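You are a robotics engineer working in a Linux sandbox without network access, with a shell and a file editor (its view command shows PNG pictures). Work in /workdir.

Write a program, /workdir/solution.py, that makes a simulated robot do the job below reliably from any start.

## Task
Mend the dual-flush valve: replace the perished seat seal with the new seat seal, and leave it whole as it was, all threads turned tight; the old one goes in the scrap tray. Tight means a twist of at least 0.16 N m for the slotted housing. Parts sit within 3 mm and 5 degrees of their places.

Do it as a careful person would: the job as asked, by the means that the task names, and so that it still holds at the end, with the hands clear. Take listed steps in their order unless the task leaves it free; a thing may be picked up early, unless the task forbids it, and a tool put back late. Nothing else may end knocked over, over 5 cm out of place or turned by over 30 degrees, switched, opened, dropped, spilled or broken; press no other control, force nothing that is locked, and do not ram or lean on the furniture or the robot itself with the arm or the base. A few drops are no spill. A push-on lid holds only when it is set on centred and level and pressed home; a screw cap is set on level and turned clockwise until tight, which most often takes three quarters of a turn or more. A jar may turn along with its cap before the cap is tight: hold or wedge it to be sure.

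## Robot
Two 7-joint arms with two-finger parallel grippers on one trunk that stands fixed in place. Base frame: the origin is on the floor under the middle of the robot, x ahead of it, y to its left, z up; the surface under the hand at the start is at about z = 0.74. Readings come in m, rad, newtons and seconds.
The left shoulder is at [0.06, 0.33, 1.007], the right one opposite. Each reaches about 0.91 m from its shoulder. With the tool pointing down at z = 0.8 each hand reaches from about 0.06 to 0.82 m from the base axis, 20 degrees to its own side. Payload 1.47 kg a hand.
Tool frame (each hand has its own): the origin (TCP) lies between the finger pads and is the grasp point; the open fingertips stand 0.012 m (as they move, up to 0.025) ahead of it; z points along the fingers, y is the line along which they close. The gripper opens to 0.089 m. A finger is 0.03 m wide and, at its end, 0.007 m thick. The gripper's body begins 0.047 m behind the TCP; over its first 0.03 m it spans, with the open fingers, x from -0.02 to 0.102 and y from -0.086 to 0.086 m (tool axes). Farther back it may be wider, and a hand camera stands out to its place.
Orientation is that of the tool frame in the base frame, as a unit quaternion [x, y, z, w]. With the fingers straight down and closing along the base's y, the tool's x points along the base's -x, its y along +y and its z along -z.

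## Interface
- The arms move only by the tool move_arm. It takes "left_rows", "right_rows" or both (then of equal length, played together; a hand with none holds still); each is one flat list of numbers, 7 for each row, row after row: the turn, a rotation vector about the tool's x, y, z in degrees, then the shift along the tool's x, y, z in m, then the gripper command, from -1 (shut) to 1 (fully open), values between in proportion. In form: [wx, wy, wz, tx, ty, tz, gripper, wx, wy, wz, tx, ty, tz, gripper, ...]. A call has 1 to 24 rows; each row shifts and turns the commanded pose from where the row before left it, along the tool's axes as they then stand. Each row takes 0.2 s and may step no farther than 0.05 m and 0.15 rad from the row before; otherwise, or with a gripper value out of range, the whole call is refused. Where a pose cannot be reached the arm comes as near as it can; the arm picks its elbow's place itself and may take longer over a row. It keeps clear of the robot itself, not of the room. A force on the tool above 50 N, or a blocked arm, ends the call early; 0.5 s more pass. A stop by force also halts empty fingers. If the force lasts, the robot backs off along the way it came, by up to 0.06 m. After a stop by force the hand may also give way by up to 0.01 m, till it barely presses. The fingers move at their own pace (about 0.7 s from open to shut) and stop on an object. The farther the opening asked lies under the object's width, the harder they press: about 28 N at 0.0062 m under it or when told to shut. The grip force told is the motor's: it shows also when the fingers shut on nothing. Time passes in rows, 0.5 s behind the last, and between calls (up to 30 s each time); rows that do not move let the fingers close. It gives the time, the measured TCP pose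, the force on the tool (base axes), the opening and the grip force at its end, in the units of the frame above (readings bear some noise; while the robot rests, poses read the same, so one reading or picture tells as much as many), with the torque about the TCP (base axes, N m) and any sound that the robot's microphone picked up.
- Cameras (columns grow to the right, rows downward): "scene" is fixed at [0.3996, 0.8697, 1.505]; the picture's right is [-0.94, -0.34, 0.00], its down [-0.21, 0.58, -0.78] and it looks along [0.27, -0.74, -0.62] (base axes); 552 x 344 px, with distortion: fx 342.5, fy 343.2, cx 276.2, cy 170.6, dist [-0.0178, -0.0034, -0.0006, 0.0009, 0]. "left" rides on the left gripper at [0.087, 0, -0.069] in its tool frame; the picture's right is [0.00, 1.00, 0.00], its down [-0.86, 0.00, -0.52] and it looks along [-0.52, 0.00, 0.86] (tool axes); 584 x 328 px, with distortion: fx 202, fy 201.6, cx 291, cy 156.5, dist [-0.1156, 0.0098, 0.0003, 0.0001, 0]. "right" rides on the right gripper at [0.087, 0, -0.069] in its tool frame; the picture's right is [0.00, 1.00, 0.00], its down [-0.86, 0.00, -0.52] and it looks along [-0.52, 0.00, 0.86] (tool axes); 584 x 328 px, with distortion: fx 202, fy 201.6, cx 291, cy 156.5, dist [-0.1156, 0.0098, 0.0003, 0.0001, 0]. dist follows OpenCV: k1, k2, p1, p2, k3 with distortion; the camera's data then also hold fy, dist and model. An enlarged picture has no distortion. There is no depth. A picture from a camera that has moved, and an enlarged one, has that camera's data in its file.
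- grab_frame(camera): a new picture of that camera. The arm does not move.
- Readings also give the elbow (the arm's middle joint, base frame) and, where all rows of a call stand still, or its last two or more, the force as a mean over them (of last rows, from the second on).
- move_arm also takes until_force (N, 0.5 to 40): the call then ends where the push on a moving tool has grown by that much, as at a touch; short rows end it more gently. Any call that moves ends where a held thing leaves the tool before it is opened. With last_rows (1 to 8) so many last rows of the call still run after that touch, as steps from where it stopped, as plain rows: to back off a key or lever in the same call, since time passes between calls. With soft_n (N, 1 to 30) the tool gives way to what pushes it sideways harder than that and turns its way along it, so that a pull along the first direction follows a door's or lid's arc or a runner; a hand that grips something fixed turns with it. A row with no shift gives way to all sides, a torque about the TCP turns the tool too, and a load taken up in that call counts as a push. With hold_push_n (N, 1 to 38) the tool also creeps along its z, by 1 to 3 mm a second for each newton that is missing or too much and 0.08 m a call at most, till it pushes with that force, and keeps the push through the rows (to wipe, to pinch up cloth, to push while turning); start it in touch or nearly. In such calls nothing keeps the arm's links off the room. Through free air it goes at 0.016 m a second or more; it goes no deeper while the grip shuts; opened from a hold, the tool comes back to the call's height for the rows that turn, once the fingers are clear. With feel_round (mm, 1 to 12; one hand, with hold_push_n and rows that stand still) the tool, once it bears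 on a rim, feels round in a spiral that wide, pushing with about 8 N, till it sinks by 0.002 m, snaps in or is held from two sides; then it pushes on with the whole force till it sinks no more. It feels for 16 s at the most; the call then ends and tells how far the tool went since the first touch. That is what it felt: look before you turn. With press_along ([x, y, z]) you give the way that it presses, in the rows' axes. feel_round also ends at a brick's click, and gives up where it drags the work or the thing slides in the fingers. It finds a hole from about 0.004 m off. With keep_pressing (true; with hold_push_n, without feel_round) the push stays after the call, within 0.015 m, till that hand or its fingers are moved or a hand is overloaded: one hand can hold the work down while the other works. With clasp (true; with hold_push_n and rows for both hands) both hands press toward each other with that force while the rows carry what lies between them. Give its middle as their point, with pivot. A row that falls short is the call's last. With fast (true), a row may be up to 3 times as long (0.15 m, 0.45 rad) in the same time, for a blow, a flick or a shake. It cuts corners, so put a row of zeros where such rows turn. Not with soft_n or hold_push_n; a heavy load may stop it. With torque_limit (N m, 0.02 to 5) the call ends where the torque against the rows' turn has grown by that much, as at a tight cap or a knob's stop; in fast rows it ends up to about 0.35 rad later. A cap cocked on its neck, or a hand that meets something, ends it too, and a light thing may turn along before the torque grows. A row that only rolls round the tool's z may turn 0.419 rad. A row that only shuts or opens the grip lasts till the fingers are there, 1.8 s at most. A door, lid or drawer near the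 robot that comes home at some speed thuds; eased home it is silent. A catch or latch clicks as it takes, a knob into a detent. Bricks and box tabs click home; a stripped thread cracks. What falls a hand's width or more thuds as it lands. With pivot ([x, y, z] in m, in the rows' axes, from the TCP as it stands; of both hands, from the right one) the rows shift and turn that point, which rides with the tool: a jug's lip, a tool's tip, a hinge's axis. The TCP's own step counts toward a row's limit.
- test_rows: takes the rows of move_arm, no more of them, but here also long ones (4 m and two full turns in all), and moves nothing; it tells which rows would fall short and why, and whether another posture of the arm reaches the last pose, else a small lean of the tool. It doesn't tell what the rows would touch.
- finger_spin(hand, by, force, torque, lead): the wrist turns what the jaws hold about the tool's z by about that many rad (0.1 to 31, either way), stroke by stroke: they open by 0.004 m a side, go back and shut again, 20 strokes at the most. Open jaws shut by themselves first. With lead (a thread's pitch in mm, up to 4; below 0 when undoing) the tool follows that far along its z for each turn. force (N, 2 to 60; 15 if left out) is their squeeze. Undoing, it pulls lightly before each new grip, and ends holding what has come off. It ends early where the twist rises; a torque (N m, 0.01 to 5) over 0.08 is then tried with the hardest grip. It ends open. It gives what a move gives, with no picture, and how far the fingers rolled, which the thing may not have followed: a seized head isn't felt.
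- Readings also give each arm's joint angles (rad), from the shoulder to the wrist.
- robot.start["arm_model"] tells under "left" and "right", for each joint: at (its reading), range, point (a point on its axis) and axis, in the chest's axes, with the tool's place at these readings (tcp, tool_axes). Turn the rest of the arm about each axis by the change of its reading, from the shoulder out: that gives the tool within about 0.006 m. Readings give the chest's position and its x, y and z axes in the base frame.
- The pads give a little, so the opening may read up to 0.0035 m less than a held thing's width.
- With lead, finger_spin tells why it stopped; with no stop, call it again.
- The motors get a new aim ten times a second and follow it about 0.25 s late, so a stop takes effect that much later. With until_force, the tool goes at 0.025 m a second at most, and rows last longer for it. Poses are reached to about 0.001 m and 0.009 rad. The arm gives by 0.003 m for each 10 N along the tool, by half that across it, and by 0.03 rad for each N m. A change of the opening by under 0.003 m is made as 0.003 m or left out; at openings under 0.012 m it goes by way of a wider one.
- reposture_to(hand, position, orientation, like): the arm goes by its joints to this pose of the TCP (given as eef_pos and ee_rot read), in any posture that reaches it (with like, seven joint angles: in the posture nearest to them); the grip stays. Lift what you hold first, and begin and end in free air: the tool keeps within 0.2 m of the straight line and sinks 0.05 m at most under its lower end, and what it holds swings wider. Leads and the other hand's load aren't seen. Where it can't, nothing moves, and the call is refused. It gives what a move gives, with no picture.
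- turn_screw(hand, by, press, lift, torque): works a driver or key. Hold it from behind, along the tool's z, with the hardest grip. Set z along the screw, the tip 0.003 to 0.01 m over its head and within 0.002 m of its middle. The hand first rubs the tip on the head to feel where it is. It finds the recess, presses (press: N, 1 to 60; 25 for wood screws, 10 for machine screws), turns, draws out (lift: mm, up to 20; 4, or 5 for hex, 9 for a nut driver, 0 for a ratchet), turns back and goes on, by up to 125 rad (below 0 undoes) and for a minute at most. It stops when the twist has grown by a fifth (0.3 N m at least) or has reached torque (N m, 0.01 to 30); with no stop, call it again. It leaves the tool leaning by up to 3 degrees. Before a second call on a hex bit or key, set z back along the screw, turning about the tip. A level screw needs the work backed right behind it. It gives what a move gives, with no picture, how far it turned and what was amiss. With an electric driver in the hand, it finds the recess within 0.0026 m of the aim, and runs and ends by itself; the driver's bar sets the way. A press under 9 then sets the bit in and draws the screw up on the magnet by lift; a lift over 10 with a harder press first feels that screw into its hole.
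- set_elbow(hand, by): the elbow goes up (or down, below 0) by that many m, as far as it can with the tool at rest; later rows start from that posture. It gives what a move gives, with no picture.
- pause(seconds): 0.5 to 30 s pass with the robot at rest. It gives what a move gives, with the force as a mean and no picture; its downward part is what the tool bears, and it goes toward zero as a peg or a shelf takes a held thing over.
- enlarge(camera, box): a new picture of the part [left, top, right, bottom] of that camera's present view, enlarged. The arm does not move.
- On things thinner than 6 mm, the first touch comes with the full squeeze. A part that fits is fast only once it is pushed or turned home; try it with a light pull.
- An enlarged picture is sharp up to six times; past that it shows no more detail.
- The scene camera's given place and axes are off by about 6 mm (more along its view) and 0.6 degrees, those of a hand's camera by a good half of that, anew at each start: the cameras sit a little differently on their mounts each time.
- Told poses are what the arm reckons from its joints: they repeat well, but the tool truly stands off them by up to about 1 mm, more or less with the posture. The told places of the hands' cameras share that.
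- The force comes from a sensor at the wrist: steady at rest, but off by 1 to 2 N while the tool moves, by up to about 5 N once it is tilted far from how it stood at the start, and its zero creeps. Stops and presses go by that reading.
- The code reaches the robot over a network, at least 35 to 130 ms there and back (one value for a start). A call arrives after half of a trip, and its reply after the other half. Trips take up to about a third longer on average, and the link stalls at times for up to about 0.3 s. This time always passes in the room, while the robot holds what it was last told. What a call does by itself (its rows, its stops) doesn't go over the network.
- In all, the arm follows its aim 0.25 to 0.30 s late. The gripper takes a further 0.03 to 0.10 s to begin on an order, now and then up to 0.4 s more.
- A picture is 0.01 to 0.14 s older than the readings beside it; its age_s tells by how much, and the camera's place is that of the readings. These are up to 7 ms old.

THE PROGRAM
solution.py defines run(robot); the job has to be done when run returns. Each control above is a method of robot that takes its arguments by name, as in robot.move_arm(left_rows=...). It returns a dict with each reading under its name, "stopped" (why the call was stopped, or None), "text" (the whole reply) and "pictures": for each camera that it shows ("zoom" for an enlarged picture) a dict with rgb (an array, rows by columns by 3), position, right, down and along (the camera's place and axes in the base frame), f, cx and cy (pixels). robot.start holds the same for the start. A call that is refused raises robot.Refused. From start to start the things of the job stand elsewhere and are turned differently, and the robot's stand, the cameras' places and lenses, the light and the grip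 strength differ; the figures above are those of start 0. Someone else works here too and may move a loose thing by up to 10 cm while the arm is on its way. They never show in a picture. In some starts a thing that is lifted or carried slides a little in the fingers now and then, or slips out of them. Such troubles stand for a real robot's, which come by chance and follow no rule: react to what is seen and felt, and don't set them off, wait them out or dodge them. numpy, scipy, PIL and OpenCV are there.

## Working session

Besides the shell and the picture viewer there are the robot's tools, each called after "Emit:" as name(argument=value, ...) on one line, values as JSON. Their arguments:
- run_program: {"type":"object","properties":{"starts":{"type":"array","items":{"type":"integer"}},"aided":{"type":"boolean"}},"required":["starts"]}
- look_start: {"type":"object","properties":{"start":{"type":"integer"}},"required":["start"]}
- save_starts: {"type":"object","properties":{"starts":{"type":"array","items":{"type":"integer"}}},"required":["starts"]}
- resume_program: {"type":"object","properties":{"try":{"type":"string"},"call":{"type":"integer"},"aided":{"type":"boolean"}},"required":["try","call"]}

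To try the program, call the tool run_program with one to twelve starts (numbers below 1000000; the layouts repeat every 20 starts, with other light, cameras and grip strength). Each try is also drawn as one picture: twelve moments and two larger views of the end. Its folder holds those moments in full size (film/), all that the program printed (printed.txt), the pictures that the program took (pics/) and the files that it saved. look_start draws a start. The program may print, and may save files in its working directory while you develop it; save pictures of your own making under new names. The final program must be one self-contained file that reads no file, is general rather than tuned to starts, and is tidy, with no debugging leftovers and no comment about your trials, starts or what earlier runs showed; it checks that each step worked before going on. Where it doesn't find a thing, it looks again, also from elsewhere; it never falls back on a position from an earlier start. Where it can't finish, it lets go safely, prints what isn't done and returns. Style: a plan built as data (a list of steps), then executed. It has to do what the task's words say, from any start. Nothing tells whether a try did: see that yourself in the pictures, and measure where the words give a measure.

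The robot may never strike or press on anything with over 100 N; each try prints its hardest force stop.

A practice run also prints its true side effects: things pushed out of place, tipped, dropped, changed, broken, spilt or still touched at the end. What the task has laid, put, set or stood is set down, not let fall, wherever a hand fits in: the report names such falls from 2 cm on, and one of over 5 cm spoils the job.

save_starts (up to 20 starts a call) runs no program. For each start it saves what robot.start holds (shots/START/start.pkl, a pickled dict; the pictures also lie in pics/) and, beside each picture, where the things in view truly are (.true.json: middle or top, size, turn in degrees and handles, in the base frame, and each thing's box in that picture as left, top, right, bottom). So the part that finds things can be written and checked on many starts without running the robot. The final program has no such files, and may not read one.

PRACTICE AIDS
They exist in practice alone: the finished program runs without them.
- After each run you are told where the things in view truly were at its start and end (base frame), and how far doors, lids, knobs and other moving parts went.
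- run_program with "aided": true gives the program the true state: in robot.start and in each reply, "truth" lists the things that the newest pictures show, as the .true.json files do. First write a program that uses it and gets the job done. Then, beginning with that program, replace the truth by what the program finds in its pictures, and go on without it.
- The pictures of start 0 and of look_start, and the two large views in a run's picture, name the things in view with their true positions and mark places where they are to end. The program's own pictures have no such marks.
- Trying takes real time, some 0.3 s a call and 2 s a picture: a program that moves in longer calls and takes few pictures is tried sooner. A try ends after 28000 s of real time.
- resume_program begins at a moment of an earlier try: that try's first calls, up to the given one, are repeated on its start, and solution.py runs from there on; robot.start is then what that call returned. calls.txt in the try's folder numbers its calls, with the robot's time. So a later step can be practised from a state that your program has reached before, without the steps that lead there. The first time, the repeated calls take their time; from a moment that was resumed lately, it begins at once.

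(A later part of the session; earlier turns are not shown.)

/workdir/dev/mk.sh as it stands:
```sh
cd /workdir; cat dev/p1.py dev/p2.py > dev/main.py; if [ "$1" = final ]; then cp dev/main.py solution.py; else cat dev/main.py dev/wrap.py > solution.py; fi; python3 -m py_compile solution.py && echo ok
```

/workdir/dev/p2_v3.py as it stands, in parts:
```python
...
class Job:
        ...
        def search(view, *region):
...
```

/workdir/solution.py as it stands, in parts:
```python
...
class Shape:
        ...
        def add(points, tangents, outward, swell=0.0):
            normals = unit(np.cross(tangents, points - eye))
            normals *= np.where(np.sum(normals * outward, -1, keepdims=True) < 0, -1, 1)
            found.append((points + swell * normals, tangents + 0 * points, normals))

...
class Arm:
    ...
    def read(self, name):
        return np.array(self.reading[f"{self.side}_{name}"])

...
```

```bash
cd /workdir; sed -n 1360,1816p solution.py
```

```text
        fix, ways = self.lying[part], 0.02 * turned(np.arange(0, 360, 15))[:, 0]
        floor, top = part.shape.footing(fix)[2], part.shape.middle(fix) + part.shape.sole(-fix.axis) * UP
        ease = np.min([block.beside(top + np.vstack([ways, 0 * UP])) for block in self.blocks(part, floor)], 0)
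        if not (self.picks and 0.002 < ease[-1] < min(part.shape.radius + 0.012, ease.max() - 0.003)):
            return False
        all_axes = np.concatenate([self.arm.facing(top, lean, SWINGS) for lean in (LEAN, 30)])
        return self.drag(part, top, top[2] - floor - 0.002, ways[ease.argmax()], all_axes)

    def unhook(self, part):
        """If the new seal hangs aslant over its pedestal, push it off that by its raised edge; True if so."""
        fix = self.lying[part]
        middle, way = part.shape.middle(fix), unit(fix.axis * fix.axis[2] * [1, 1, 0])
        if not (part is NEW_SEAL and 18 < min(fix.tilt, 180 - fix.tilt) < 40 and apart(middle, self.board.base) < 0.06):
            return False
        across = math.degrees(math.atan2(way[1], way[0])) + np.array([-90, 90])
        all_axes = np.concatenate([tool_axes(across, lean) for lean in (LEAN, 30, 15)])
        start = at_height(middle - (part.shape.radius + 0.012) * way, self.table + STUD + 0.003)
        return self.drag(part, start, 0.0, 0.05 * way, all_axes)

    def pick_up(self, part):
        """Pinch a part that lies on the bench and lift it; True if it is held upright in the usual way."""
        arm, footing = self.arm, part.shape.footing(self.lying[part])
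        floor = self.pinch_floor(part, self.lying[part])
        costs, all_axes, poses = map(np.array, zip(*self.grasps(part, self.lying[part])))
        positions = np.array([pinch_place(part, pose, axes, floor) for pose, axes in zip(poses, all_axes)])
        room = self.room(part, positions, all_axes, footing[2])
        arm.opening = part.opening
        self.picks += 1
        best = self.choose(part, positions, all_axes, np.where(room < -0.002 * self.picks, np.inf, costs), room)
        axes, pose = all_axes[best], poses[best]
        away = standoff(part, pose, axes)
        self.descend(positions[best] + away)
        found = self.measure(part, pose) or self.picks > 1 and best_of([pose], 0.6)     # a wall may hide it from here
        if not found:
            self.misses.append(footing)
            self.lying[part] = Fix(footing)
            raise Mishap(f"the {part.name} isn't where it seemed to be")
        if abs(found.axis @ pose.axis) < 0.7:
            self.lying[part] = found
            raise Mishap(f"the {part.name} doesn't lie as it seemed to")
        if part is NEW_SEAL and found.tilt < 3 and found.base[2] > self.floor(found.base) + 0.008:
            self.board = Fix(found.base)        # it is on its pedestal
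        position = pinch_place(part, found, axes, self.pinch_floor(part, found))
        arm.creep(position + min(away[2], arm.position[2] - position[2]) * UP)
        arm.creep(position + 0.005 * UP, 4)
        if arm.feel(position - arm.position, 3, SLOW):
            arm.shift(0.001 * UP)
        self.close_on(part, found)
        arm.shift((0.049 if part.rubber else 0.03) * UP, SWIFT if part.rubber else 0.006)
        if part.rubber and arm.gap > 0.7 * part.grip + 0.3 * part.width:    # alone, it would squash farther
            arm.feel(position - arm.position, 4)
            self.lying[part] = found
            self.let_go()
            raise Mishap(f"the fingers have caught more than the {part.name}")
        usual = found.tilt < 16 and np.allclose(axes[2], tool_axes(0, LEAN)[2])
        if usual:
            self.gauge()
        return usual

    def take(self, part, goal):
        """End with a part held in the usual way by an arm that reaches the goal, righting it or handing it on first."""
        for _ in range(6):
            if self.held:
                usual = False
            elif part in self.on_tube:
                self.use_best_for(self.tube, goal)
                self.pull_off(part)
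                usual = True
            else:
                self.find_lying(part, goal)
                if self.unhook(part) or self.coax(part):
                    self.find_lying(part, goal)
                usual = self.pick_up(part)
            if usual and self.arm.strain(goal) < REACH:
                return
            self.set_down()
        raise Mishap(f"the {part.name} won't stand upright")

    def lower(self, places, costs, lean):
        """Bring the held part down over the best of these places until it rests; True if it got all the way."""
        arm, part, level = self.arm, self.held, tool_axes(0, lean)
        footing = part.shape.footing(Fix(level @ self.hold.base, level @ self.hold.axes))
        footing[2] = min(footing[2], lowest_corner(level, arm.gap))
        swings = np.tile(SWINGS, len(places))
        places, costs = np.repeat(places, len(SWINGS), 0), np.repeat(costs, len(SWINGS))
        all_axes = arm.facing(places, lean, swings)
        positions = places - all_axes @ (footing @ level)
        # A part laid on its side is best taken again if its top doesn't point away from the arm.
        costs = costs + 0.05 * np.maximum(np.sum((all_axes @ self.hold.axis) * arm.towards(places), -1) - 0.2, 0)
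        room = self.room(part, positions, all_axes, places[0, 2])
        best = self.choose(part, positions, all_axes, costs, room)
        self.crowded.append(places[best])       # until it has proved free
        self.descend(positions[best] + 0.018 * UP)
        for _ in range(3):
            arm.feel((positions[best, 2] - 0.008 - arm.position[2]) * UP, 2.5, SLOW)
            if arm.position[2] < positions[best, 2] + 0.005:
                self.crowded.pop()
                return True
        return False

    def leave(self, opening):
        """Let go of the resting part and draw back."""
        arm, part = self.arm, self.held
        self.lying[part], self.spent = self.held_fix(), []
        self.let_go(opening)
        arm.creep(arm.position + standoff(part, self.lying[part], arm.axes))

    def set_down(self):
        """Put the held part on a free spot of the table, upright if the hand can turn it that far."""
        for _ in range(2):      # if it rests too soon at two places, it only hangs lower than it seemed to
            spots, costs = self.free_spots(self.held)
            if self.lower(spots, 0.1 * costs, landing(self.held, self.hold.axis)[0]):
                break
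        self.leave(self.held.opening)

    def slip_on(self):
        """Lower the held part over the tube to its seat and leave it there."""
        arm, part = self.arm, self.held
        axes = arm.facing(self.tube, LEAN)
        over = self.tube + 0.014 * UP - axes @ self.hold.base
        self.travel(over, axes)
        arm.creep(over)
        view, tube = self.gauge(), Fix(self.tube, level_axes(axes))
        if view is None or self.held_fix().tilt > (14 if part.rubber else 4):
            raise Mishap(f"the {part.name} doesn't sit right in the fingers")
        if part is not HOUSING:
            grid = self.tube + lattice((0, 0, 1), (-0.01, 0.01, 0.001), (-0.003, 0.003, 0.001)) @ tube.axes.T
            seen = fit(view, TUBE, match(view, TUBE, None, grid, tube.axes, 0.001), [0.001, 0.004, 0.002], prior=tube)
            tube = seen if seen.quality > 0.7 else tube
        if apart(tube.base, self.tube) > 0.004:
            raise Mishap("the valve has shifted")
        if part.shape.height > 0.03:    # a tall part has to be plumb
            arm.move((arm.position, spin(np.cross(self.held_fix().axis, UP)) @ arm.axes))
        unloaded = arm.read("contact_force")
        self.find_mouth(tube.base)
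        self.slide_down(tube.base[2] + part.seat, unloaded)
        if part is CAP:
            self.snap_on()
        else:
            arm.feel((tube.base[2] + part.seat - 0.005 - self.held_fix().base[2]) * UP, 10 if part.rubber else 5, 0.002)
        self.on_tube[part] = part.seat
        self.let_go()
        arm.shift(0.003 * UP)
        arm.shift(-0.06 * arm.ahead, 0.015)

    def find_mouth(self, top):
        """Ease the held part's bore over the tube's top, trying nearer and farther, which the camera judges worst."""
        arm, part = self.arm, self.held
        over = top + (0.003 - (part.shape.height - 0.004 if part is HOUSING else 0.0)) * UP
        for ahead in (0.0, 0.002, -0.002, 0.004, -0.004):
            for _ in range(2):
                arm.creep(arm.position + over + ahead * arm.ahead - self.held_fix().base, pace=SLOW)
            arm.feel(-0.008 * UP, 5, 0.001)
            if self.held_fix().base[2] < over[2] - 0.0055:
                return
        raise Mishap(f"the {part.name} doesn't go over the tube")

    def slide_down(self, seat, unloaded):
        """Lower the held part to this height, giving way to whatever pushes it sideways."""
        arm, part, stalls = self.arm, self.held, 0
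        snug = seat + (0.009 if part is CAP or part.rubber else 0.003)
        while arm.feel((snug - self.held_fix().base[2]) * UP, 5, 0.003) and self.held_fix().base[2] > snug:
            push = (arm.read("contact_force") - unloaded) * [1, 1, 0]
            stalls += 1
            if stalls > (1 if part.rubber else 10):
                raise Mishap(f"the {part.name} catches on its way down")
            arm.shift(0.0007 * push / max(np.linalg.norm(push), 0.5) + 0.0005 * UP)
            if stalls % 3 == 0:
                self.gauge()

    def snap_on(self):
        """Press the held cap home: it must be heard to snap, or else withstand a light pull."""
        arm = self.arm
        for force in (18, 25):
            arm.feel(-0.04 * UP, force, 0.002)
            if "snap" in arm.reading.get("heard", "") or arm.feel(0.008 * UP, 3, 0.001):
                return
        raise Mishap(f"the {CAP.name} doesn't snap on")

    # -------- the thread

    def straddle(self):
        """Put the open fingers round the housing from above; gives the height at which the palm meets the tube."""
        self.use(self.main)
        arm = self.arm
        axes = arm.facing(self.tube, 0)
        ahead, entry = level_axes(axes)[:, 0], self.tube - 0.037 * UP
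        arm.opening, self.wound = 0.079, 0.0
        if apart(arm.position, entry - 0.07 * ahead) > 0.03 or arm.twisted:
            self.travel(entry - 0.07 * ahead, arm.facing(self.tube, 30))
        arm.move((entry - 0.07 * ahead + 0.013 * UP, arm.facing(self.tube, 20)), (entry - 0.05 * ahead, axes))
        arm.creep(entry, 8)
        arm.opening = 0.072
        for _ in range(3):
            touched = arm.feel((self.tube[2] - 0.053 - arm.position[2]) * UP, 2.5, 0.002)
            if abs(arm.position[2] - (self.tube[2] - 0.046)) < 0.0035 and touched:
                return arm.position[2]
        raise Mishap("the palm doesn't find the tube's top")

    def wind(self, goal, pace=20, lead=0.0, **limit):
        """Roll the wrist to this angle (degrees, clockwise from above); True if the limit ended it."""
        before, turn = self.arm.axes, goal - self.wound
        try:
            return self.arm.roll(turn, pace, lead, **limit)
        finally:
            rolled = math.degrees(math.atan2(self.arm.axes[:, 0] @ before[:, 1], self.arm.axes[:, 0] @ before[:, 0]))
            self.wound += turn / 2 + (rolled - turn / 2 + 180) % 360 - 180

    def turn_housing(self, goal, pace=20, **limit):
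        """Wind the gripped housing along its thread; True if the limit ended it."""
        before = self.wound
        try:
            return self.wind(goal, pace, THREAD_PITCH, **limit)
        finally:
            self.screwed += self.wound - before

    def grip_housing(self, angle, height):
        arm = self.arm
        arm.shift((height - arm.position[2]) * UP)
        self.wind(angle)
        arm.shift(at_height(self.tube, height) - arm.position)
        arm.set_opening(0.0)
        if abs(arm.gap - HOUSING.width) > 0.003:
            raise Mishap("the fingers missed the housing")

    def unstraddle(self):
        arm = self.arm
        arm.set_opening(0.079)
        arm.shift((self.tube[2] - 0.037 - arm.position[2]) * UP)
        self.wind(0.0)
        back = arm.position - 0.07 * arm.ahead
        arm.move((back, arm.axes), (back - 0.01 * arm.ahead + 0.02 * UP, arm.facing(self.tube, LEAN)), pace=0.015)

    def stroke_ends(self):
        """The wrist angles between which it turns the housing: anticlockwise end first."""
        return (-STROKE, 0.0) if self.main.outward > 0 else (0.0, STROKE)

    def tightening_stroke(self, height):
        """Turn the housing clockwise as far as one grip goes; True if it came tight."""
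        arm, (low, high) = self.arm, self.stroke_ends()
        unloaded = arm.read("ft_torque")[2]
        self.grip_housing(low, height)
        if self.turn_housing(high, 12, torque_limit=0.1):
            for _ in range(16):
                if abs(arm.read("ft_torque")[2] - unloaded) > TIGHT:
                    return True
                self.wind(self.wound + 2.5)
        arm.set_opening(0.072)
        return False

    # -------- the plan's actions

    def survey(self):
        for arm in self.arms:
            self.rest(arm)
        middle = np.array([0.6, 0.0, self.table])
        tube = self.first_seen(self.spot_valve, self.views_from(self.first_views, middle), "valve")
        self.main = min(self.arms, key=lambda arm: apart(arm.shoulder, tube))
        self.use(self.main)
        bench = self.overlook(at_height(tube, self.table) - [0.17, 0, 0])
        views = self.first_views = [bench, *self.first_views]
        self.tray = self.first_seen(self.spot_tray, self.views_from(views, tube), "scrap tray")
        seal = best_of([self.spot_part(view, NEW_SEAL) for view in views], 0.65) or self.first_seen(
            lambda view: best_of([self.spot_part(view, NEW_SEAL)], 0.65), self.lookouts(tube), NEW_SEAL.name)
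        self.lying[NEW_SEAL] = self.board = Fix(NEW_SEAL.shape.footing(seal))
        self.use(self.main)
        axes = self.arm.facing(tube, LEAN)
        frame = level_axes(axes)
        for back, up, doubt in ((0.09, 0.075, 0.024), (0.045, 0.015, 0.006)):
            position = pinch_place(CAP, Fix(tube + CAP.seat * UP), axes) + frame @ [-back, 0, up]
            if up > 0.05:
                self.travel(position, axes)
            self.arm.move((position, axes), pace=0.02)
            view = self.arm.look(tube - 0.02 * UP, 0.04 + doubt)
            grid = tube + CAP.seat * UP + lattice(*[(-doubt, doubt, doubt / 8)] * 3) @ frame.T
            cap = match(view, CAP.shape, CAP.colour, grid, frame, 0.0015 + doubt / 24)
            found = best_fit(view, VALVE_HEAD, Fix(cap.base - CAP.seat * UP, frame), [0.02] * 3)
            if cap.quality < 0.6 or found.quality < 0.7:
                raise Mishap("the valve's head isn't where it seemed to be")
            tube = found.base
        self.tube, self.table = tube, tube[2] - TUBE_HEIGHT
        self.plate = self.spot_plate(bench)

    def follow_valve(self):
        """Look down on the tube's mouth, and take note if the stand has shifted."""
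        self.use(self.main)
        self.arm.opening = FULL_GAP
        position = self.above(self.tube - 0.02 * self.arm.towards(self.tube))
        if CAP not in self.on_tube and self.arrive(position, self.arm.facing(self.tube, 15)):
            view, grid = self.arm.look(self.tube, 0.045), self.bench_grid(self.tube[2], self.tube, 0.03, 0.001)
            found = fit(view, TUBE_MOUTH, match(view, TUBE_MOUTH, None, grid, slack=0.001), [0.003, 0.003, 0])
            if found.quality > 0.7 and apart(found.base, self.tube) > 0.0025:
                self.plate.place.base += found.base - self.tube
                self.tube = found.base

    def park(self, part):
        """Take a part off the valve and stand it on the table."""
        self.take(part, self.tube)
        self.set_down()
        found = self.measure(part, Fix(self.lying[part].base))
        if not (found and found.on_end):
            raise Mishap(f"the {part.name} doesn't stand where it was set down")
        self.lying[part] = found

    def unscrew(self):
        palm = self.straddle()
        low, high = self.stroke_ends()
        while self.screwed > 12:
            self.grip_housing(high, palm + 0.002)
            self.turn_housing(high - min(self.screwed, 25), 4)
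            self.turn_housing(max(low, self.wound - self.screwed))
            self.arm.set_opening(0.072)
        self.screwed = 0.0
        self.unstraddle()

    def scrap(self, part):
        """Lay a part in the scrap tray."""
        if part in self.lying and self.lies_in_tray(part):
            return
        self.take(part, self.tray.base + [0.03, 0, 0])      # the hand stands steeper there, which costs reach
        self.find_tray()
        place = self.tray.base + TRAY_FLOOR * UP - 0.012 * self.arm.towards(self.tray.base)
        self.lower(place[None], np.zeros(1), 32)
        self.leave(part.width + 0.008)
        if not self.lies_in_tray(part):
            raise Mishap(f"the {part.name} isn't seen in the scrap tray")

    def lies_in_tray(self, part):
        self.use_best_for(self.tray.base)
        self.arm.opening = FULL_GAP
        self.find_tray()
        floor = self.tray.base + TRAY_FLOOR * UP + lattice(*[(-0.054, 0.054, 0.003)] * 2, (0, 0, 1)) @ self.tray.axes.T
        found = guesses(self.arm.look(self.tray.base, 0.1), part, floor, part.ends + part.tilted([90], 30), 0.003)[0]
        if found.quality > 0.5:
            self.lying[part] = found
        return found.quality > 0.5

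    def refit(self, part):
        """Put a part on the valve and see that it sits in its place."""
        self.take(part, self.tube)
        self.slip_on()
        if part is not HOUSING:
            self.check_seated(part)

    def check_seated(self, part):
        found = self.measure_on_tube(part)
        if not found:
            raise Mishap(f"the {part.name} isn't seen on the valve")
        level = found.base[2] - self.tube[2]
        rise, tilt = (0.0016, 4.2) if part.rubber else (0.0025, 5.0)
        if level > part.seat + rise or found.tilt > tilt:
            self.on_tube[part] = max(level, part.seat)
            raise Mishap(f"the {part.name} isn't down on its seat")

    def tighten(self):
        """Screw the housing on until the wrist feels it tight, and see that this took the whole thread."""
        palm = self.straddle()
        tight = any(self.tightening_stroke(palm + 0.004) for _ in range(6))
        self.unstraddle()
        if not tight:
            raise Mishap("the housing doesn't come tight")
        if self.screwed < THREAD_TURN - 180:
            self.screwed += 90
            self.unscrew()
            raise Mishap("the housing binds before it is down")

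    def stand_clear(self):
        """Take the hands clear, first lowering anything still held until it rests."""
        if self.held:
            self.arm.feel((self.table - self.arm.position[2]) * UP, 4)
            self.let_go()
        self.rise()
        self.rest(self.arm)

    # -------- after a mishap

    def give_up_hold(self):
        """Open the fingers, noting where their part is to be looked for: on the tube first, if it was near that."""
        part, base = self.held, self.held_fix().base
        if apart(base, self.tube) < 0.07 and base[2] > self.tube[2] + part.seat - 0.01:
            self.on_tube[part] = part.seat
        else:
            self.lying[part] = Fix(at_height(base, self.table))
        self.let_go()

    def regain(self):
        """End with the hand empty and up in the clear, having set down what it still held."""
        arm = self.arm
        arm.wait(1.5)
        if self.held and not self.holding():
            self.give_up_hold()
        if self.tube is not None and not self.held and apart(arm.position, self.tube) < 0.02 and arm.axes[2, 2] < -0.99:
            self.unstraddle()
        elif arm.position[2] < self.safe_height() - 0.03 and arm.feel(0.02 * UP, 15) and self.held:
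            if apart(self.held_fix().base, self.tube) < 0.01:
                self.give_up_hold()
        self.rise()
        if self.held:
            if abs(landing(self.held, self.hold.axis)[0] - LEAN) < 20 and self.held_fix().tilt < 20:
                self.gauge()
            self.set_down()
            self.rise()
        if self.tube is not None:
            self.follow_valve()


# ---------------------------------------------------------------- the plan

TRIES = 12
PLAN = [
    ("find the valve, the new seal and the scrap tray", Job.survey),
    ("take off the top cap", Job.park, CAP),
    ("take off the stop collar", Job.park, COLLAR),
    ("unscrew the housing", Job.unscrew),
    ("take off the housing", Job.park, HOUSING),
    ("take off the ballast ring", Job.park, RING),
    ("take off the float", Job.park, FLOAT),
    ("take off the lift disc", Job.park, DISC),
    ("lay the perished seal in the scrap tray", Job.scrap, OLD_SEAL),
    ("see that the valve stands where it stood", Job.follow_valve),
    ("fit the new seal", Job.refit, NEW_SEAL),
    ("fit the lift disc", Job.refit, DISC),
    ("fit the float", Job.refit, FLOAT),
    ("fit the ballast ring", Job.refit, RING),
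    ("fit the housing", Job.refit, HOUSING),
    ("screw the housing tight", Job.tighten),
    ("fit the stop collar", Job.refit, COLLAR),
    ("press on the top cap", Job.refit, CAP),
    ("take the hands clear", Job.stand_clear),
]


def attempt(job, title, action, *parts):
    """Carry out a step, trying again after a mishap; True if it was done."""
    for _ in range(TRIES):
        try:
            action(job, *parts)
            return True
        except (Mishap, job.robot.Refused) as mishap:
            print(f"Trouble while trying to {title}: {mishap}")
        for _ in range(TRIES):
            try:
                job.regain()
                break
            except (Mishap, job.robot.Refused) as mishap:
                print(f"Trouble while getting clear: {mishap}")
    return False


def run(robot):
    job = Job(robot)
    for number, step in enumerate(PLAN):
        if not attempt(job, *step):
            attempt(job, *PLAN[-1])
            print("Not done: " + "; ".join(title for title, *_ in PLAN[number:-1]))
            return
    print("The valve is mended.")
```

```bash
cd /workdir; python3 - <<'E'
import ast,re,collections
src=open('solution.py').read()
t=ast.parse(src)
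names=collections.Counter(re.findall(r'[A-Za-z_][A-Za-z_0-9]*',src))
defs=set()
for n in ast.walk(t):
    if isinstance(n,(ast.FunctionDef,ast.ClassDef)): defs.add(n.name)
    if isinstance(n,ast.Name) and isinstance(n.ctx,ast.Store): defs.add(n.id)
    if isinstance(n,ast.Attribute) and isinstance(n.ctx,ast.Store): defs.add(n.attr)
    if isinstance(n,ast.arg): defs.add(n.arg)
    if isinstance(n,ast.alias): defs.add((n.asname or n.name))
print([d for d in defs if names[d]<2])
# unused locals
for f in ast.walk(t):
    if isinstance(f,ast.FunctionDef):
        st={n.id for n in ast.walk(f) if isinstance(n,ast.Name) and isinstance(n.ctx,ast.Store)}|{a.arg for a in ast.walk(f.args) if isinstance(a,ast.arg)}
        ld={n.id for n in ast.walk(f) if isinstance(n,ast.Name) and isinstance(n.ctx,ast.Load)}
        u=st-ld-{'_','self'}
        if u: print(f.name,u)
print(max(len(l) for l in src.split('\n')))
print([l for l in src.split('\n') if re.search(r'open\(|truth|start [0-9]|trial|earlier',l)])
E
```

```text
['run']
120
[]
```

Emit:
run_program(starts=[500,501,502,503,504,505,506,507,508,509,510,511])

```text
start 500: the program ran to its end; ended at 738 s after 510 calls; force stops 0; side effects: none; picture: runs/072_start500/film.png
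truly, at the start (base frame, m): new seat seal middle [0.623, 0.455, 0.76], turned -83.0 degrees; stop collar middle [0.61, 0.16, 0.934], turned -90.0 degrees; slotted housing middle [0.61, 0.16, 0.865], turned -90.0 degrees; top cap middle [0.61, 0.16, 0.974], turned -90.0 degrees; scrap top [0.612, -0.101, 0.744], turned -57.0 degrees
truly, at the end (base frame, m): new seat seal middle [0.61, 0.16, 0.825], turned -111.0 degrees; lift disc middle [0.61, 0.16, 0.837], turned -80.0 degrees; half-flush float middle [0.611, 0.16, 0.865], turned -89.0 degrees; ballast ring middle [0.61, 0.161, 0.891], turned -83.0 degrees; stop collar middle [0.61, 0.161, 0.934], turned -89.0 degrees; slotted housing middle [0.61, 0.16, 0.865], turned -68.0 degrees; top cap middle [0.61, 0.16, 0.974], turned -90.0 degrees; perished seat seal middle [0.608, -0.092, 0.748], turned -109.0 degrees; scrap top [0.613, -0.101, 0.744], turned -57.0 degrees
Trouble while trying to take off the ballast ring: stopped in row 4 (left hand): the held thing left the tool; the commanded pose is now the measured one
Trouble while trying to fit the float: a pose was out of reach
The valve is mended.

start 501: the program ran to its end; ended at 713 s after 459 calls; force stops 0; side effects: none; picture: runs/072_start501/film.png
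truly, at the start (base frame, m): new seat seal middle [0.684, 0.12, 0.76], turned -103.0 degrees; stop collar middle [0.66, -0.19, 0.934], turned -90.0 degrees; slotted housing middle [0.66, -0.19, 0.865], turned -90.0 degrees; top cap middle [0.66, -0.19, 0.974], turned -90.0 degrees; perished seat seal middle [0.66, -0.19, 0.825], turned -90.0 degrees; scrap top [0.666, -0.514, 0.744], turned -127.0 degrees
truly, at the end (base frame, m): new seat seal middle [0.66, -0.19, 0.825], turned -132.0 degrees; stop collar middle [0.66, -0.189, 0.934], turned -90.0 degrees; slotted housing middle [0.66, -0.19, 0.865], turned -66.0 degrees; top cap middle [0.66, -0.19, 0.974], turned -89.0 degrees; perished seat seal middle [0.657, -0.507, 0.748], turned -119.0 degrees; scrap top [0.666, -0.514, 0.744], turned -127.0 degrees
The valve is mended.

start 502: the program ran to its end; ended at 749 s after 511 calls; force stops 0; side effects: none; picture: runs/072_start502/film.png
truly, at the start (base frame, m): new seat seal middle [0.599, 0.245, 0.76], turned -64.0 degrees; stop collar middle [0.61, -0.04, 0.934], turned -90.0 degrees; slotted housing middle [0.61, -0.04, 0.865], turned -90.0 degrees; top cap middle [0.61, -0.04, 0.974], turned -90.0 degrees; scrap top [0.649, -0.351, 0.744], turned -115.0 degrees
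truly, at the end (base frame, m): new seat seal middle [0.609, -0.04, 0.825], turned -29.0 degrees; stop collar middle [0.61, -0.04, 0.934], turned -90.0 degrees; slotted housing middle [0.61, -0.04, 0.865], turned -72.0 degrees; top cap middle [0.61, -0.04, 0.974], turned -91.0 degrees; perished seat seal middle [0.641, -0.354, 0.748], turned -120.0 degrees; scrap top [0.649, -0.351, 0.744], turned -115.0 degrees
Trouble while trying to fit the new seal: stopped in row 9 (left hand): the held thing left the tool; the commanded pose is now the measured one
Trouble while trying to fit the lift disc: stopped in row 13 (right hand): the held thing left the tool; the commanded pose is now the measured one
The valve is mended.

start 503: the program ran to its end; ended at 668 s after 452 calls; force stops 0; side effects: none; picture: runs/072_start503/film.png
truly, at the start (base frame, m): new seat seal middle [0.608, 0.276, 0.76], turned -63.0 degrees; stop collar middle [0.61, -0.04, 0.934], turned -90.0 degrees; slotted housing middle [0.61, -0.04, 0.865], turned -90.0 degrees; top cap middle [0.61, -0.04, 0.974], turned -90.0 degrees; perished seat seal middle [0.61, -0.04, 0.825], turned -90.0 degrees; scrap top [0.659, -0.313, 0.744], turned -70.0 degrees
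truly, at the end (base frame, m): new seat seal middle [0.61, -0.04, 0.825], turned -93.0 degrees; stop collar middle [0.611, -0.04, 0.934], turned -90.0 degrees; slotted housing middle [0.61, -0.04, 0.865], turned -68.0 degrees; top cap middle [0.61, -0.04, 0.974], turned -91.0 degrees; perished seat seal middle [0.65, -0.314, 0.748], turned -116.0 degrees; scrap top [0.659, -0.313, 0.744], turned -70.0 degrees
The valve is mended.

start 504: the program ran to its end; ended at 736 s after 475 calls; force stops 0; side effects: none; picture: runs/072_start504/film.png
truly, at the start (base frame, m): new seat seal middle [0.676, 0.093, 0.76], turned -84.0 degrees; stop collar middle [0.66, -0.19, 0.934], turned -90.0 degrees; slotted housing middle [0.66, -0.19, 0.865], turned -90.0 degrees; top cap middle [0.66, -0.19, 0.974], turned -90.0 degrees; scrap top [0.68, -0.416, 0.744], turned -89.0 degrees
truly, at the end (base frame, m): new seat seal middle [0.66, -0.189, 0.825], turned -104.0 degrees; stop collar middle [0.66, -0.19, 0.934], turned -89.0 degrees; slotted housing middle [0.66, -0.19, 0.865], turned -67.0 degrees; top cap middle [0.66, -0.19, 0.974], turned -89.0 degrees; perished seat seal middle [0.67, -0.417, 0.748], turned -107.0 degrees; scrap top [0.681, -0.416, 0.744], turned -89.0 degrees
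Trouble while trying to fit the float: the half-flush float isn't where it seemed to be
The valve is mended.

start 505: the program ran to its end; ended at 741 s after 493 calls; force stops 0; side effects: none; picture: runs/072_start505/film.png
truly, at the start (base frame, m): new seat seal middle [0.623, 0.428, 0.76], turned -80.0 degrees; stop collar middle [0.61, 0.16, 0.934], turned -90.0 degrees; slotted housing middle [0.61, 0.16, 0.865], turned -90.0 degrees; top cap middle [0.61, 0.16, 0.974], turned -90.0 degrees; perished seat seal middle [0.61, 0.16, 0.825], turned -90.0 degrees; scrap top [0.593, -0.108, 0.744], turned -75.0 degrees
truly, at the end (base frame, m): new seat seal middle [0.61, 0.16, 0.825], turned -106.0 degrees; lift disc middle [0.61, 0.16, 0.837], turned -81.0 degrees; half-flush float middle [0.609, 0.161, 0.865], turned -90.0 degrees; ballast ring middle [0.609, 0.16, 0.891], turned -90.0 degrees; stop collar middle [0.61, 0.16, 0.934], turned -84.0 degrees; slotted housing middle [0.61, 0.16, 0.865], turned -66.0 degrees; top cap middle [0.61, 0.16, 0.974], turned -89.0 degrees; perished seat seal middle [0.586, -0.1, 0.748], turned -116.0 degrees; scrap top [0.594, -0.108, 0.744], turned -75.0 degrees
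Trouble while trying to fit the lift disc: the fingers missed the lift disc
Trouble while trying to fit the float: a pose was out of reach
The valve is mended.

start 506: the program ran to its end; ended at 659 s after 446 calls; force stops 0; side effects: none; picture: runs/072_start506/film.png
truly, at the start (base frame, m): new seat seal middle [0.654, -0.03, 0.76], turned -91.0 degrees; stop collar middle [0.61, -0.34, 0.934], turned -90.0 degrees; slotted housing middle [0.61, -0.34, 0.865], turned -90.0 degrees; top cap middle [0.61, -0.34, 0.974], turned -90.0 degrees; scrap top [0.592, -0.584, 0.744], turned -75.0 degrees
truly, at the end (base frame, m): new seat seal middle [0.61, -0.34, 0.825], turned -118.0 degrees; stop collar middle [0.611, -0.34, 0.934], turned -91.0 degrees; slotted housing middle [0.61, -0.34, 0.865], turned -70.0 degrees; top cap middle [0.61, -0.34, 0.974], turned -90.0 degrees; perished seat seal middle [0.585, -0.582, 0.748], turned -110.0 degrees; scrap top [0.593, -0.584, 0.744], turned -75.0 degrees
The valve is mended.

start 507: the program ran to its end; ended at 668 s after 452 calls; force stops 0; side effects: none; picture: runs/072_start507/film.png
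truly, at the start (base frame, m): new seat seal middle [0.641, 0.372, 0.76], turned -82.0 degrees; stop collar middle [0.61, 0.06, 0.934], turned -90.0 degrees; slotted housing middle [0.61, 0.06, 0.865], turned -90.0 degrees; top cap middle [0.61, 0.06, 0.974], turned -90.0 degrees; perished seat seal middle [0.61, 0.06, 0.825], turned -90.0 degrees; scrap top [0.657, -0.233, 0.744], turned -59.0 degrees
truly, at the end (base frame, m): new seat seal middle [0.61, 0.06, 0.825], turned -112.0 degrees; lift disc middle [0.61, 0.061, 0.837], turned -90.0 degrees; stop collar middle [0.61, 0.059, 0.934], turned -90.0 degrees; slotted housing middle [0.61, 0.06, 0.865], turned -67.0 degrees; top cap middle [0.61, 0.06, 0.974], turned -90.0 degrees; perished seat seal middle [0.648, -0.235, 0.748], turned -117.0 degrees; scrap top [0.658, -0.233, 0.744], turned -59.0 degrees
The valve is mended.

start 508: the program ran to its end; ended at 732 s after 499 calls; force stops 0; side effects: none; picture: runs/072_start508/film.png
truly, at the start (base frame, m): new seat seal middle [0.659, 0.198, 0.76], turned -94.0 degrees; stop collar middle [0.66, -0.09, 0.934], turned -90.0 degrees; slotted housing middle [0.66, -0.09, 0.865], turned -90.0 degrees; top cap middle [0.66, -0.09, 0.974], turned -90.0 degrees; scrap top [0.647, -0.344, 0.744], turned -64.0 degrees
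truly, at the end (base frame, m): new seat seal middle [0.66, -0.09, 0.825], turned -146.0 degrees; stop collar middle [0.66, -0.089, 0.934], turned -94.0 degrees; slotted housing middle [0.66, -0.09, 0.865], turned -87.0 degrees; top cap middle [0.66, -0.09, 0.974], turned -94.0 degrees; perished seat seal middle [0.639, -0.344, 0.748], turned -107.0 degrees; scrap top [0.647, -0.343, 0.744], turned -64.0 degrees
Trouble while trying to fit the new seal: stopped in row 6 (left hand): the held thing left the tool; the commanded pose is now the measured one
The valve is mended.

start 509: the program ran to its end; ended at 689 s after 476 calls; force stops 0; side effects: none; picture: runs/072_start509/film.png
truly, at the start (base frame, m): new seat seal middle [0.635, 0.261, 0.76], turned -99.0 degrees; stop collar middle [0.61, -0.04, 0.934], turned -90.0 degrees; slotted housing middle [0.61, -0.04, 0.865], turned -90.0 degrees; top cap middle [0.61, -0.04, 0.974], turned -90.0 degrees; perished seat seal middle [0.61, -0.04, 0.825], turned -90.0 degrees; scrap top [0.617, -0.266, 0.744], turned -74.0 degrees
truly, at the end (base frame, m): new seat seal middle [0.609, -0.04, 0.825], turned -126.0 degrees; stop collar middle [0.609, -0.039, 0.934], turned -91.0 degrees; slotted housing middle [0.61, -0.04, 0.865], turned -67.0 degrees; top cap middle [0.61, -0.04, 0.974], turned -89.0 degrees; perished seat seal middle [0.61, -0.27, 0.748], turned -112.0 degrees; scrap top [0.617, -0.267, 0.744], turned -74.0 degrees
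Trouble while trying to fit the lift disc: the lift disc isn't where it seemed to be
The valve is mended.

start 510: the program ran to its end; ended at 790 s after 511 calls; force stops 0; side effects: none; picture: runs/072_start510/film.png
truly, at the start (base frame, m): new seat seal middle [0.651, 0.123, 0.76], turned -93.0 degrees; stop collar middle [0.66, -0.19, 0.934], turned -90.0 degrees; slotted housing middle [0.66, -0.19, 0.865], turned -90.0 degrees; top cap middle [0.66, -0.19, 0.974], turned -90.0 degrees; scrap top [0.672, -0.462, 0.744], turned -83.0 degrees
truly, at the end (base frame, m): new seat seal middle [0.659, -0.19, 0.825], turned -118.0 degrees; stop collar middle [0.66, -0.19, 0.934], turned -90.0 degrees; slotted housing middle [0.66, -0.19, 0.865], turned -64.0 degrees; top cap middle [0.66, -0.19, 0.974], turned -90.0 degrees; perished seat seal middle [0.664, -0.462, 0.748], turned -111.0 degrees; scrap top [0.673, -0.462, 0.744], turned -83.0 degrees
Trouble while trying to fit the float: the half-flush float isn't where it seemed to be
Trouble while trying to fit the housing: something is in the hand's way
The valve is mended.

start 511: the program ran to its end; ended at 704 s after 468 calls; force stops 0; side effects: none; picture: runs/072_start511/film.png
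truly, at the start (base frame, m): new seat seal middle [0.625, 0.311, 0.76], turned -71.0 degrees; stop collar middle [0.61, 0.06, 0.934], turned -90.0 degrees; slotted housing middle [0.61, 0.06, 0.865], turned -90.0 degrees; top cap middle [0.61, 0.06, 0.974], turned -90.0 degrees; scrap top [0.628, -0.193, 0.744], turned -88.0 degrees
truly, at the end (base frame, m): new seat seal middle [0.61, 0.061, 0.825], turned -93.0 degrees; lift disc middle [0.611, 0.06, 0.837], turned -88.0 degrees; stop collar middle [0.61, 0.06, 0.934], turned -90.0 degrees; slotted housing middle [0.61, 0.06, 0.865], turned -89.0 degrees; top cap middle [0.61, 0.06, 0.974], turned -90.0 degrees; perished seat seal middle [0.619, -0.197, 0.748], turned -111.0 degrees; scrap top [0.628, -0.194, 0.744], turned -88.0 degrees
Trouble while trying to fit the housing: a pose was out of reach
The valve is mended.
```

View /workdir/runs/072_start510/film.png

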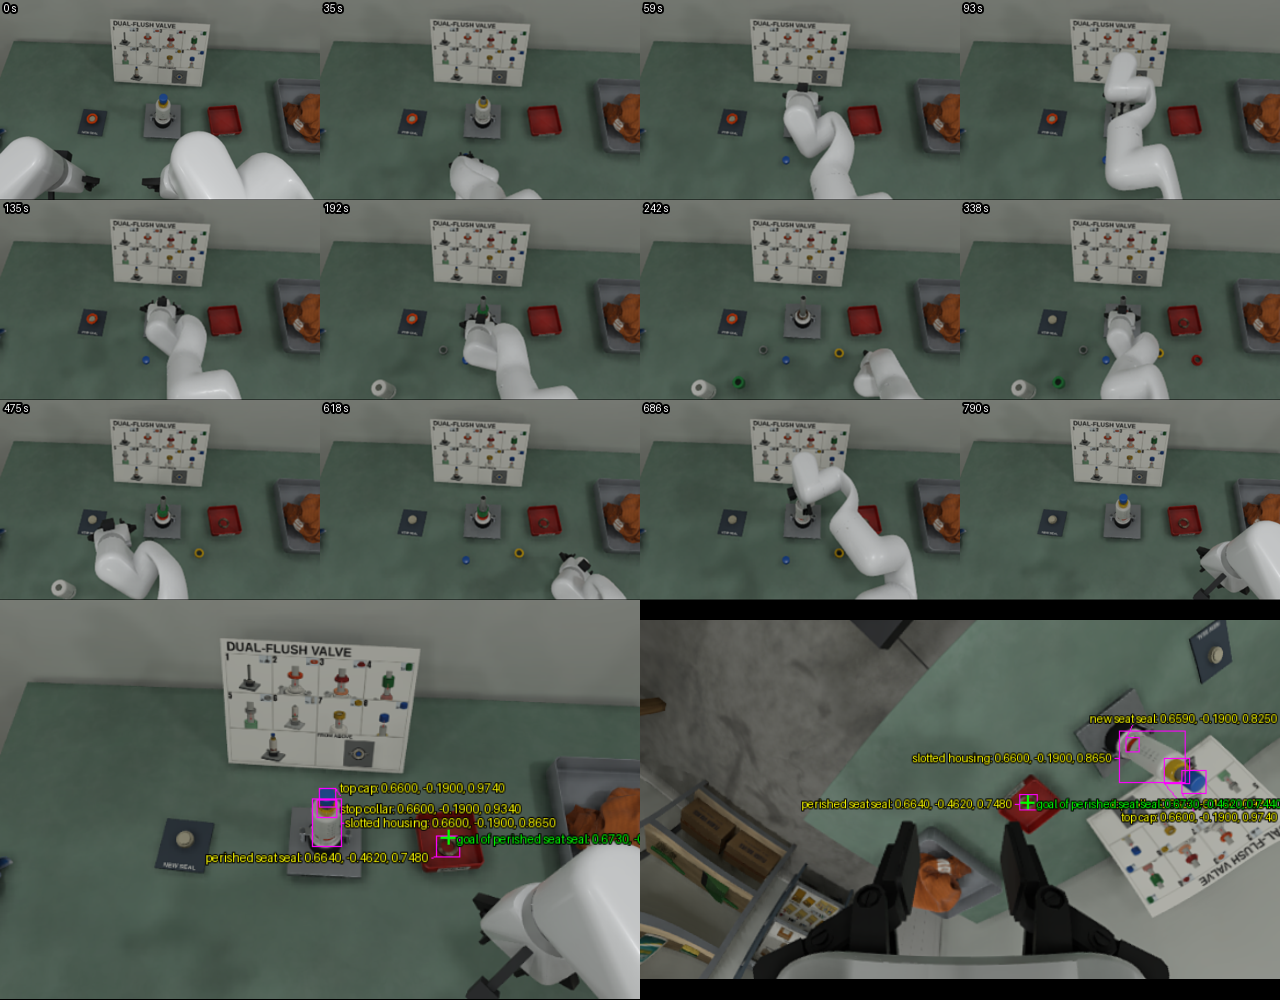

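```bash
cd /workdir; ls runs/072_start510; head -5 runs/072_start510/calls.txt; grep -n -i -E "out of reach|stopped" runs/072_start510/calls.txt | head -40; cat dev/wrap.py; cat dev/sm.py
```

```text
calls.txt
film
film.png
pics
printed.txt
solution.py
1 0.1 s test_rows
2 0.3 s test_rows
3 2.9 s move_arm
4 3.0 s test_rows
5 3.2 s test_rows


# ---- development wrapper
import pickle, traceback, time as _time
_LOG=[]; _CALLS=[]; _T={}; _S=dict(t=0,job=None,step='')
def _mm(v): return np.round(np.asarray(v)*1e3,1).tolist()
class _Spy:
    def __init__(s,r): s.r=r; s.start=r.start; s.Refused=r.Refused; s.note(r.start)
    def note(s,rep):
        _S['seen']={t['name'] for t in rep.get('truth',[])}
        for t in rep.get('truth',[]): _T[t['name']]=t
    def __getattr__(s,n):
        f=getattr(s.r,n)
        def g(**k):
            rep=f(**k)
            if rep.get('pictures'): s.note(rep)
            if 't' in rep: _S['t']=rep['t']
            ex=[l for l in rep['text'].split('\n') if not l.startswith(('t:','left_','right_','chest','left joints','right joints','stopped in')) and 'stops so far' not in l] if n in('move_arm','reposture_to') else []
            if n=='reposture_to' or (n=='test_rows' and 'every row is in reach' not in rep['text']): ex=[n,rep['text'][:150] if n=='test_rows' else '']
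            if rep.get('stopped') and 'as was asked' not in rep['stopped']: ex.append(rep['stopped'][:200])
            if ex: print(f"   ! t={_S['t']}",ex)
            _CALLS.append((n,_S['step'],{a:b for a,b in k.items() if 'rows' not in a},{a:b for a,b in rep.items() if a not in('pictures','truth')}))
            for c,p in (rep.get('pictures') or {}).items():
                j=_S['job']; a=j.arm
                if len(_LOG)>450: continue
                _LOG.append(dict(step=_S['step'],t=_S['t'],pic=p,truth={t['name']:t for t in rep.get('truth',[])},pose=(a.position,a.axes),mount=a.mount,balance=a.balance,gap=a.gap,call=len(_CALLS),tag=traceback.extract_stack()[-3].name))
            return rep
        return g
def _true(part):
    t=_T.get(part.name)
    if t is None or 'centre' not in t: return None,None
    return np.array(t['centre'])-part.shape.height/2*UP,t
def _rep(tag,job,part,fix):
    B,t=_true(part); F=level_axes(job.arm.axes)
    if fix is None: print(f"  {tag} {part.name[:9]} t={_S['t']} NONE true={t and (t['centre'],t['tilt'])} seen={part.name in _S['seen']}"); return
    if _LOG: _LOG[-1].setdefault('fix',[]).append((part.name,fix.base,fix.axes,fix.quality))
    print(f"  {tag} {part.name[:9]} t={_S['t']} q={fix.quality:.2f} tilt={fix.tilt:.1f}"+(f" err={_mm(F.T@(part.shape.middle(fix)-t['centre']))} T={t['tilt']} yaw={t['yaw']}"+('' if fix.on_end else f" ax={math.degrees(math.atan2(fix.axis[1],fix.axis[0])):.0f}") if B is not None else f" at={_mm(fix.base)}"))
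def _hook(name,after):
    f=getattr(Job,name)
    def g(job,*a,**k):
        r=f(job,*a,**k); after(job,r,*a); return r
    setattr(Job,name,g)
_hook('measure',lambda j,r,p,*a:_rep('near',j,p,r))
_hook('measure_on_tube',lambda j,r,p,*a:(_rep('seat',j,p,r),r and print('     level',_mm(r.base[2]-j.tube[2]-p.seat))))
_hook('examine',lambda j,r,p,*a:_rep('exam',j,p,r))
_hook('spot_part',lambda j,r,v,p,*a,**k:_rep('spot',j,p,r))
def _g(j,r):
    a=j.arm; F=level_axes(a.axes); h=j.held_fix(); h.quality=j.hold.quality; _rep('hand',j,j.held,r and h)
    print('     slide',_mm(F.T@(a.position-pinch_place(j.held,h,a.axes))*-1),'gap',a.gap,'gf',a.read('gripper_force'))
_hook('gauge',_g)
_hook('spot_tray',lambda j,r,*a:print('  tray',r is not None and 'scrap' in _T and (_mm((r.base-_T['scrap']['top'])[:2]),round((math.degrees(math.atan2(r.axes[1,0],r.axes[0,0]))-_T['scrap']['yaw']+45)%90-45))))
_hook('spot_plate',lambda j,r,*a:print('  plate',round(math.degrees(math.atan2(r.place.axes[1,0],r.place.axes[0,0])))))
_hook('lies_in_tray',lambda j,r,p:_rep('intray',j,p,j.lying[p] if r else None))
def _ch(j,r,part,P,A,costs,rooms):
    a=j.arm; ax=A[r]; out=a.towards(P[r]); side=ax[:,1]
    room=rooms[r]
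    print('  choose',a.side,'lay' if j.held else 'pick','at',np.round(P[r][:2]-j.tube[:2],2),'d',round(float(apart(P[r],a.shoulder)),2),'lean',round(math.degrees(math.atan2(-ax[2,0],-ax[2,2]))),'swing',round(a.outward*math.degrees(math.atan2(-side@out,np.cross(out,side)[2]))),'room',_mm(room),'of',_mm(rooms.max()),'cost',round(float(costs[r]),3),'spent',len(j.spent))
_hook('choose',_ch)
_hook('low_way',lambda j,r,*a:print('  lowway',len(r),'bottom',[round(float(p[2]+(ax@j.hold.base)[2]-j.table),3) for p,ax in r]))
_hook('unhook',lambda j,r,p:r and print('  UNHOOK t',_S['t']))
_hook('coax',lambda j,r,p:r and print('  COAX',r,'t',_S['t']))
_hook('close_on',lambda j,r,*a:(not j.held_fix().tilt<16) and print('  closed gap',j.arm.gap,j.arm.read('joint angles').round(2).tolist()))
_hook('slide_down',lambda j,r,seat,*a:print('  down',_mm(j.held_fix().base[2]-seat),j.arm.read('contact_force'),'stops',sum(1 for c in _CALLS[-25:] if c[1]==_S['step'] and c[3].get('stopped'))))
_hook('straddle',lambda j,r:print('  palm',_mm(r-j.tube[2]),j.arm.read('joint angles').round(2).tolist()))
_hook('find_mouth',lambda j,r,*a:print('  entry stops',sum(1 for c in _CALLS[-15:] if c[1]==_S['step'] and c[2].get('until_force')==5 and c[3].get('stopped')),j.arm.side,j.arm is j.main))
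_fit=fit
def fit(view,shape,guess,*a,**k):
    r=_fit(view,shape,guess,*a,**k)
    if (shape is TUBE or shape is TUBE_MOUTH) and 'repair stand' in _T:
        j=_S['job']; F=level_axes(j.arm.axes); print('  mouth' if shape is TUBE_MOUTH else '  tubeseen',f'g={guess.quality:.2f} q={r.quality:.2f}','shift',_mm(F.T@(r.base-j.tube)),'err',_mm(F.T@(r.base-[*_T['repair stand']['centre'][:2],0.979])))
    return r
_un=Job.unstraddle
def _u(j): print('  unstraddle wound',round(j.wound,1),'T',j.arm.read('ft_torque'),'grips',sum(1 for c in _CALLS if c[1]==_S['step'] and 'torque_limit' in c[2])); _un(j)
Job.unstraddle=_u
_rg=Job.regain
def _r(j):
    part=j.held; a=j.arm
    if part:
        at=j.held_fix().base; j.robot.grab_frame(camera='scene'); j.robot.pause(seconds=2); j.robot.grab_frame(camera='scene'); t=_T.get(part.name)
        print('  LOSS',part.name,'t',_S['t'],'hand at',np.round(at-at_height(j.tube,j.table),3),'now',t and (np.round(np.array(t['centre'])-at_height(j.tube,j.table),3),t['tilt']),part.name in _S['seen'])
    _rg(j)
Job.regain=_r
_STATES=[]; _PARTS={p.name:p for p in (CAP,COLLAR,HOUSING,RING,FLOAT,DISC,OLD_SEAL,NEW_SEAL)}
def _enc(v,job):
    if isinstance(v,Part): return ('@part',v.name)
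    if isinstance(v,Arm): return ('@arm',v.side)
    if isinstance(v,Block): return ('@block',_enc(v.place,job),v.radius,v.top,v.half,v.hollow)
    if isinstance(v,Fix): return ('@fix',v.base,v.axes,v.quality)
    if isinstance(v,View): return ('@view',v.picture,v.eye,v.axes,v.balance)
    if isinstance(v,dict): return ('@dict',[(_enc(a,job),_enc(b,job)) for a,b in v.items()])
    if isinstance(v,(set,list)): return ('@'+type(v).__name__,[_enc(a,job) for a in v])
    return v
def _dec(v,arms):
    if not(isinstance(v,tuple) and v and isinstance(v[0],str) and v[0][0]=='@'): return v
    k=v[0][1:]
    if k=='part': return _PARTS[v[1]]
    if k=='arm': return arms[v[1]]
    if k=='block': return Block(_dec(v[1],arms),*v[2:])
    if k=='fix': return Fix(*v[1:])
    if k=='view': return View(*v[1:])
    if k=='dict': return {_dec(a,arms):_dec(b,arms) for a,b in v[1]}
    return dict(set=set,list=list)[k](_dec(a,arms) for a in v[1])
def _save(job,title):
    _STATES.append(dict(title=title,call=len(_CALLS),job={k:_enc(v,job) for k,v in job.__dict__.items() if k!='robot'},arms={a.side:{k:v for k,v in a.__dict__.items() if k not in('robot','reading')} for a in job.arms}))
if '_RESUME' in globals():
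    import base64,zlib
    _R=pickle.loads(zlib.decompress(base64.b64decode(_RESUME))); PLAN=PLAN[[s[0] for s in PLAN].index(_R['title']):]
    def _init(job,robot):
        arms={}
        for s,d in _R['arms'].items(): a=arms[s]=Arm.__new__(Arm); a.__dict__.update(d,robot=robot,reading=_R['reading'])
        job.__dict__.update(globals().get('_EXTRA',{})); job.__dict__.update({k:_dec(v,arms) for k,v in _R['job'].items()},robot=robot)
    Job.__init__=_init
_attempt=attempt
def attempt(job,title,action,*parts):
    _save(job,title); _STATES[-1]['reading']={k:v for k,v in job.arm.reading.items() if k not in('pictures','truth')}
    _S['job']=job; _S['step']=title; print(f"# {title} t={_S['t']} call={len(_CALLS)}")
    r=_attempt(job,title,action,*parts)
    if action.__name__=='survey' and r and 'top cap' in _T: print('  tube err',_mm(level_axes(job.arm.axes).T@(job.tube-[*_T['top cap']['centre'][:2],0.979])),job.arm.side)
    return r
_run=run
def run(robot):
    import io,contextlib
    spy=_Spy(robot); buf=io.StringIO()
    try:
        with contextlib.redirect_stdout(buf):
            try: _run(spy)
            except Exception: print(traceback.format_exc())
    finally:
        open('dev.txt','w').write(buf.getvalue()); pickle.dump(_LOG,open('log.pkl','wb')); pickle.dump(_CALLS,open('calls.pkl','wb')); pickle.dump(_STATES,open('states.pkl','wb'))
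        L=buf.getvalue().split('\n'); print('\n'.join([l[:170] for l in L if l.startswith(('Trouble','Not done','The valve')) or 'Error' in l][-8:]))
import sys,glob,re
for d in sorted(glob.glob('/workdir/runs/'+sys.argv[1]+'_*')):
    try: L=open(d+'/dev.txt').read().split('\n')
    except Exception: continue
    ev=[l.strip()[:150] for l in L if l.startswith(('Trouble','Not done')) or re.search('LOSS|leant|thud|UNHOOK|COAX|Error|crack',l)]
    print(d.split('_')[-1],*ev,sep='\n    ') if ev else None
```

```bash
cd /workdir; sh dev/mk.sh
```

```text
ok
```

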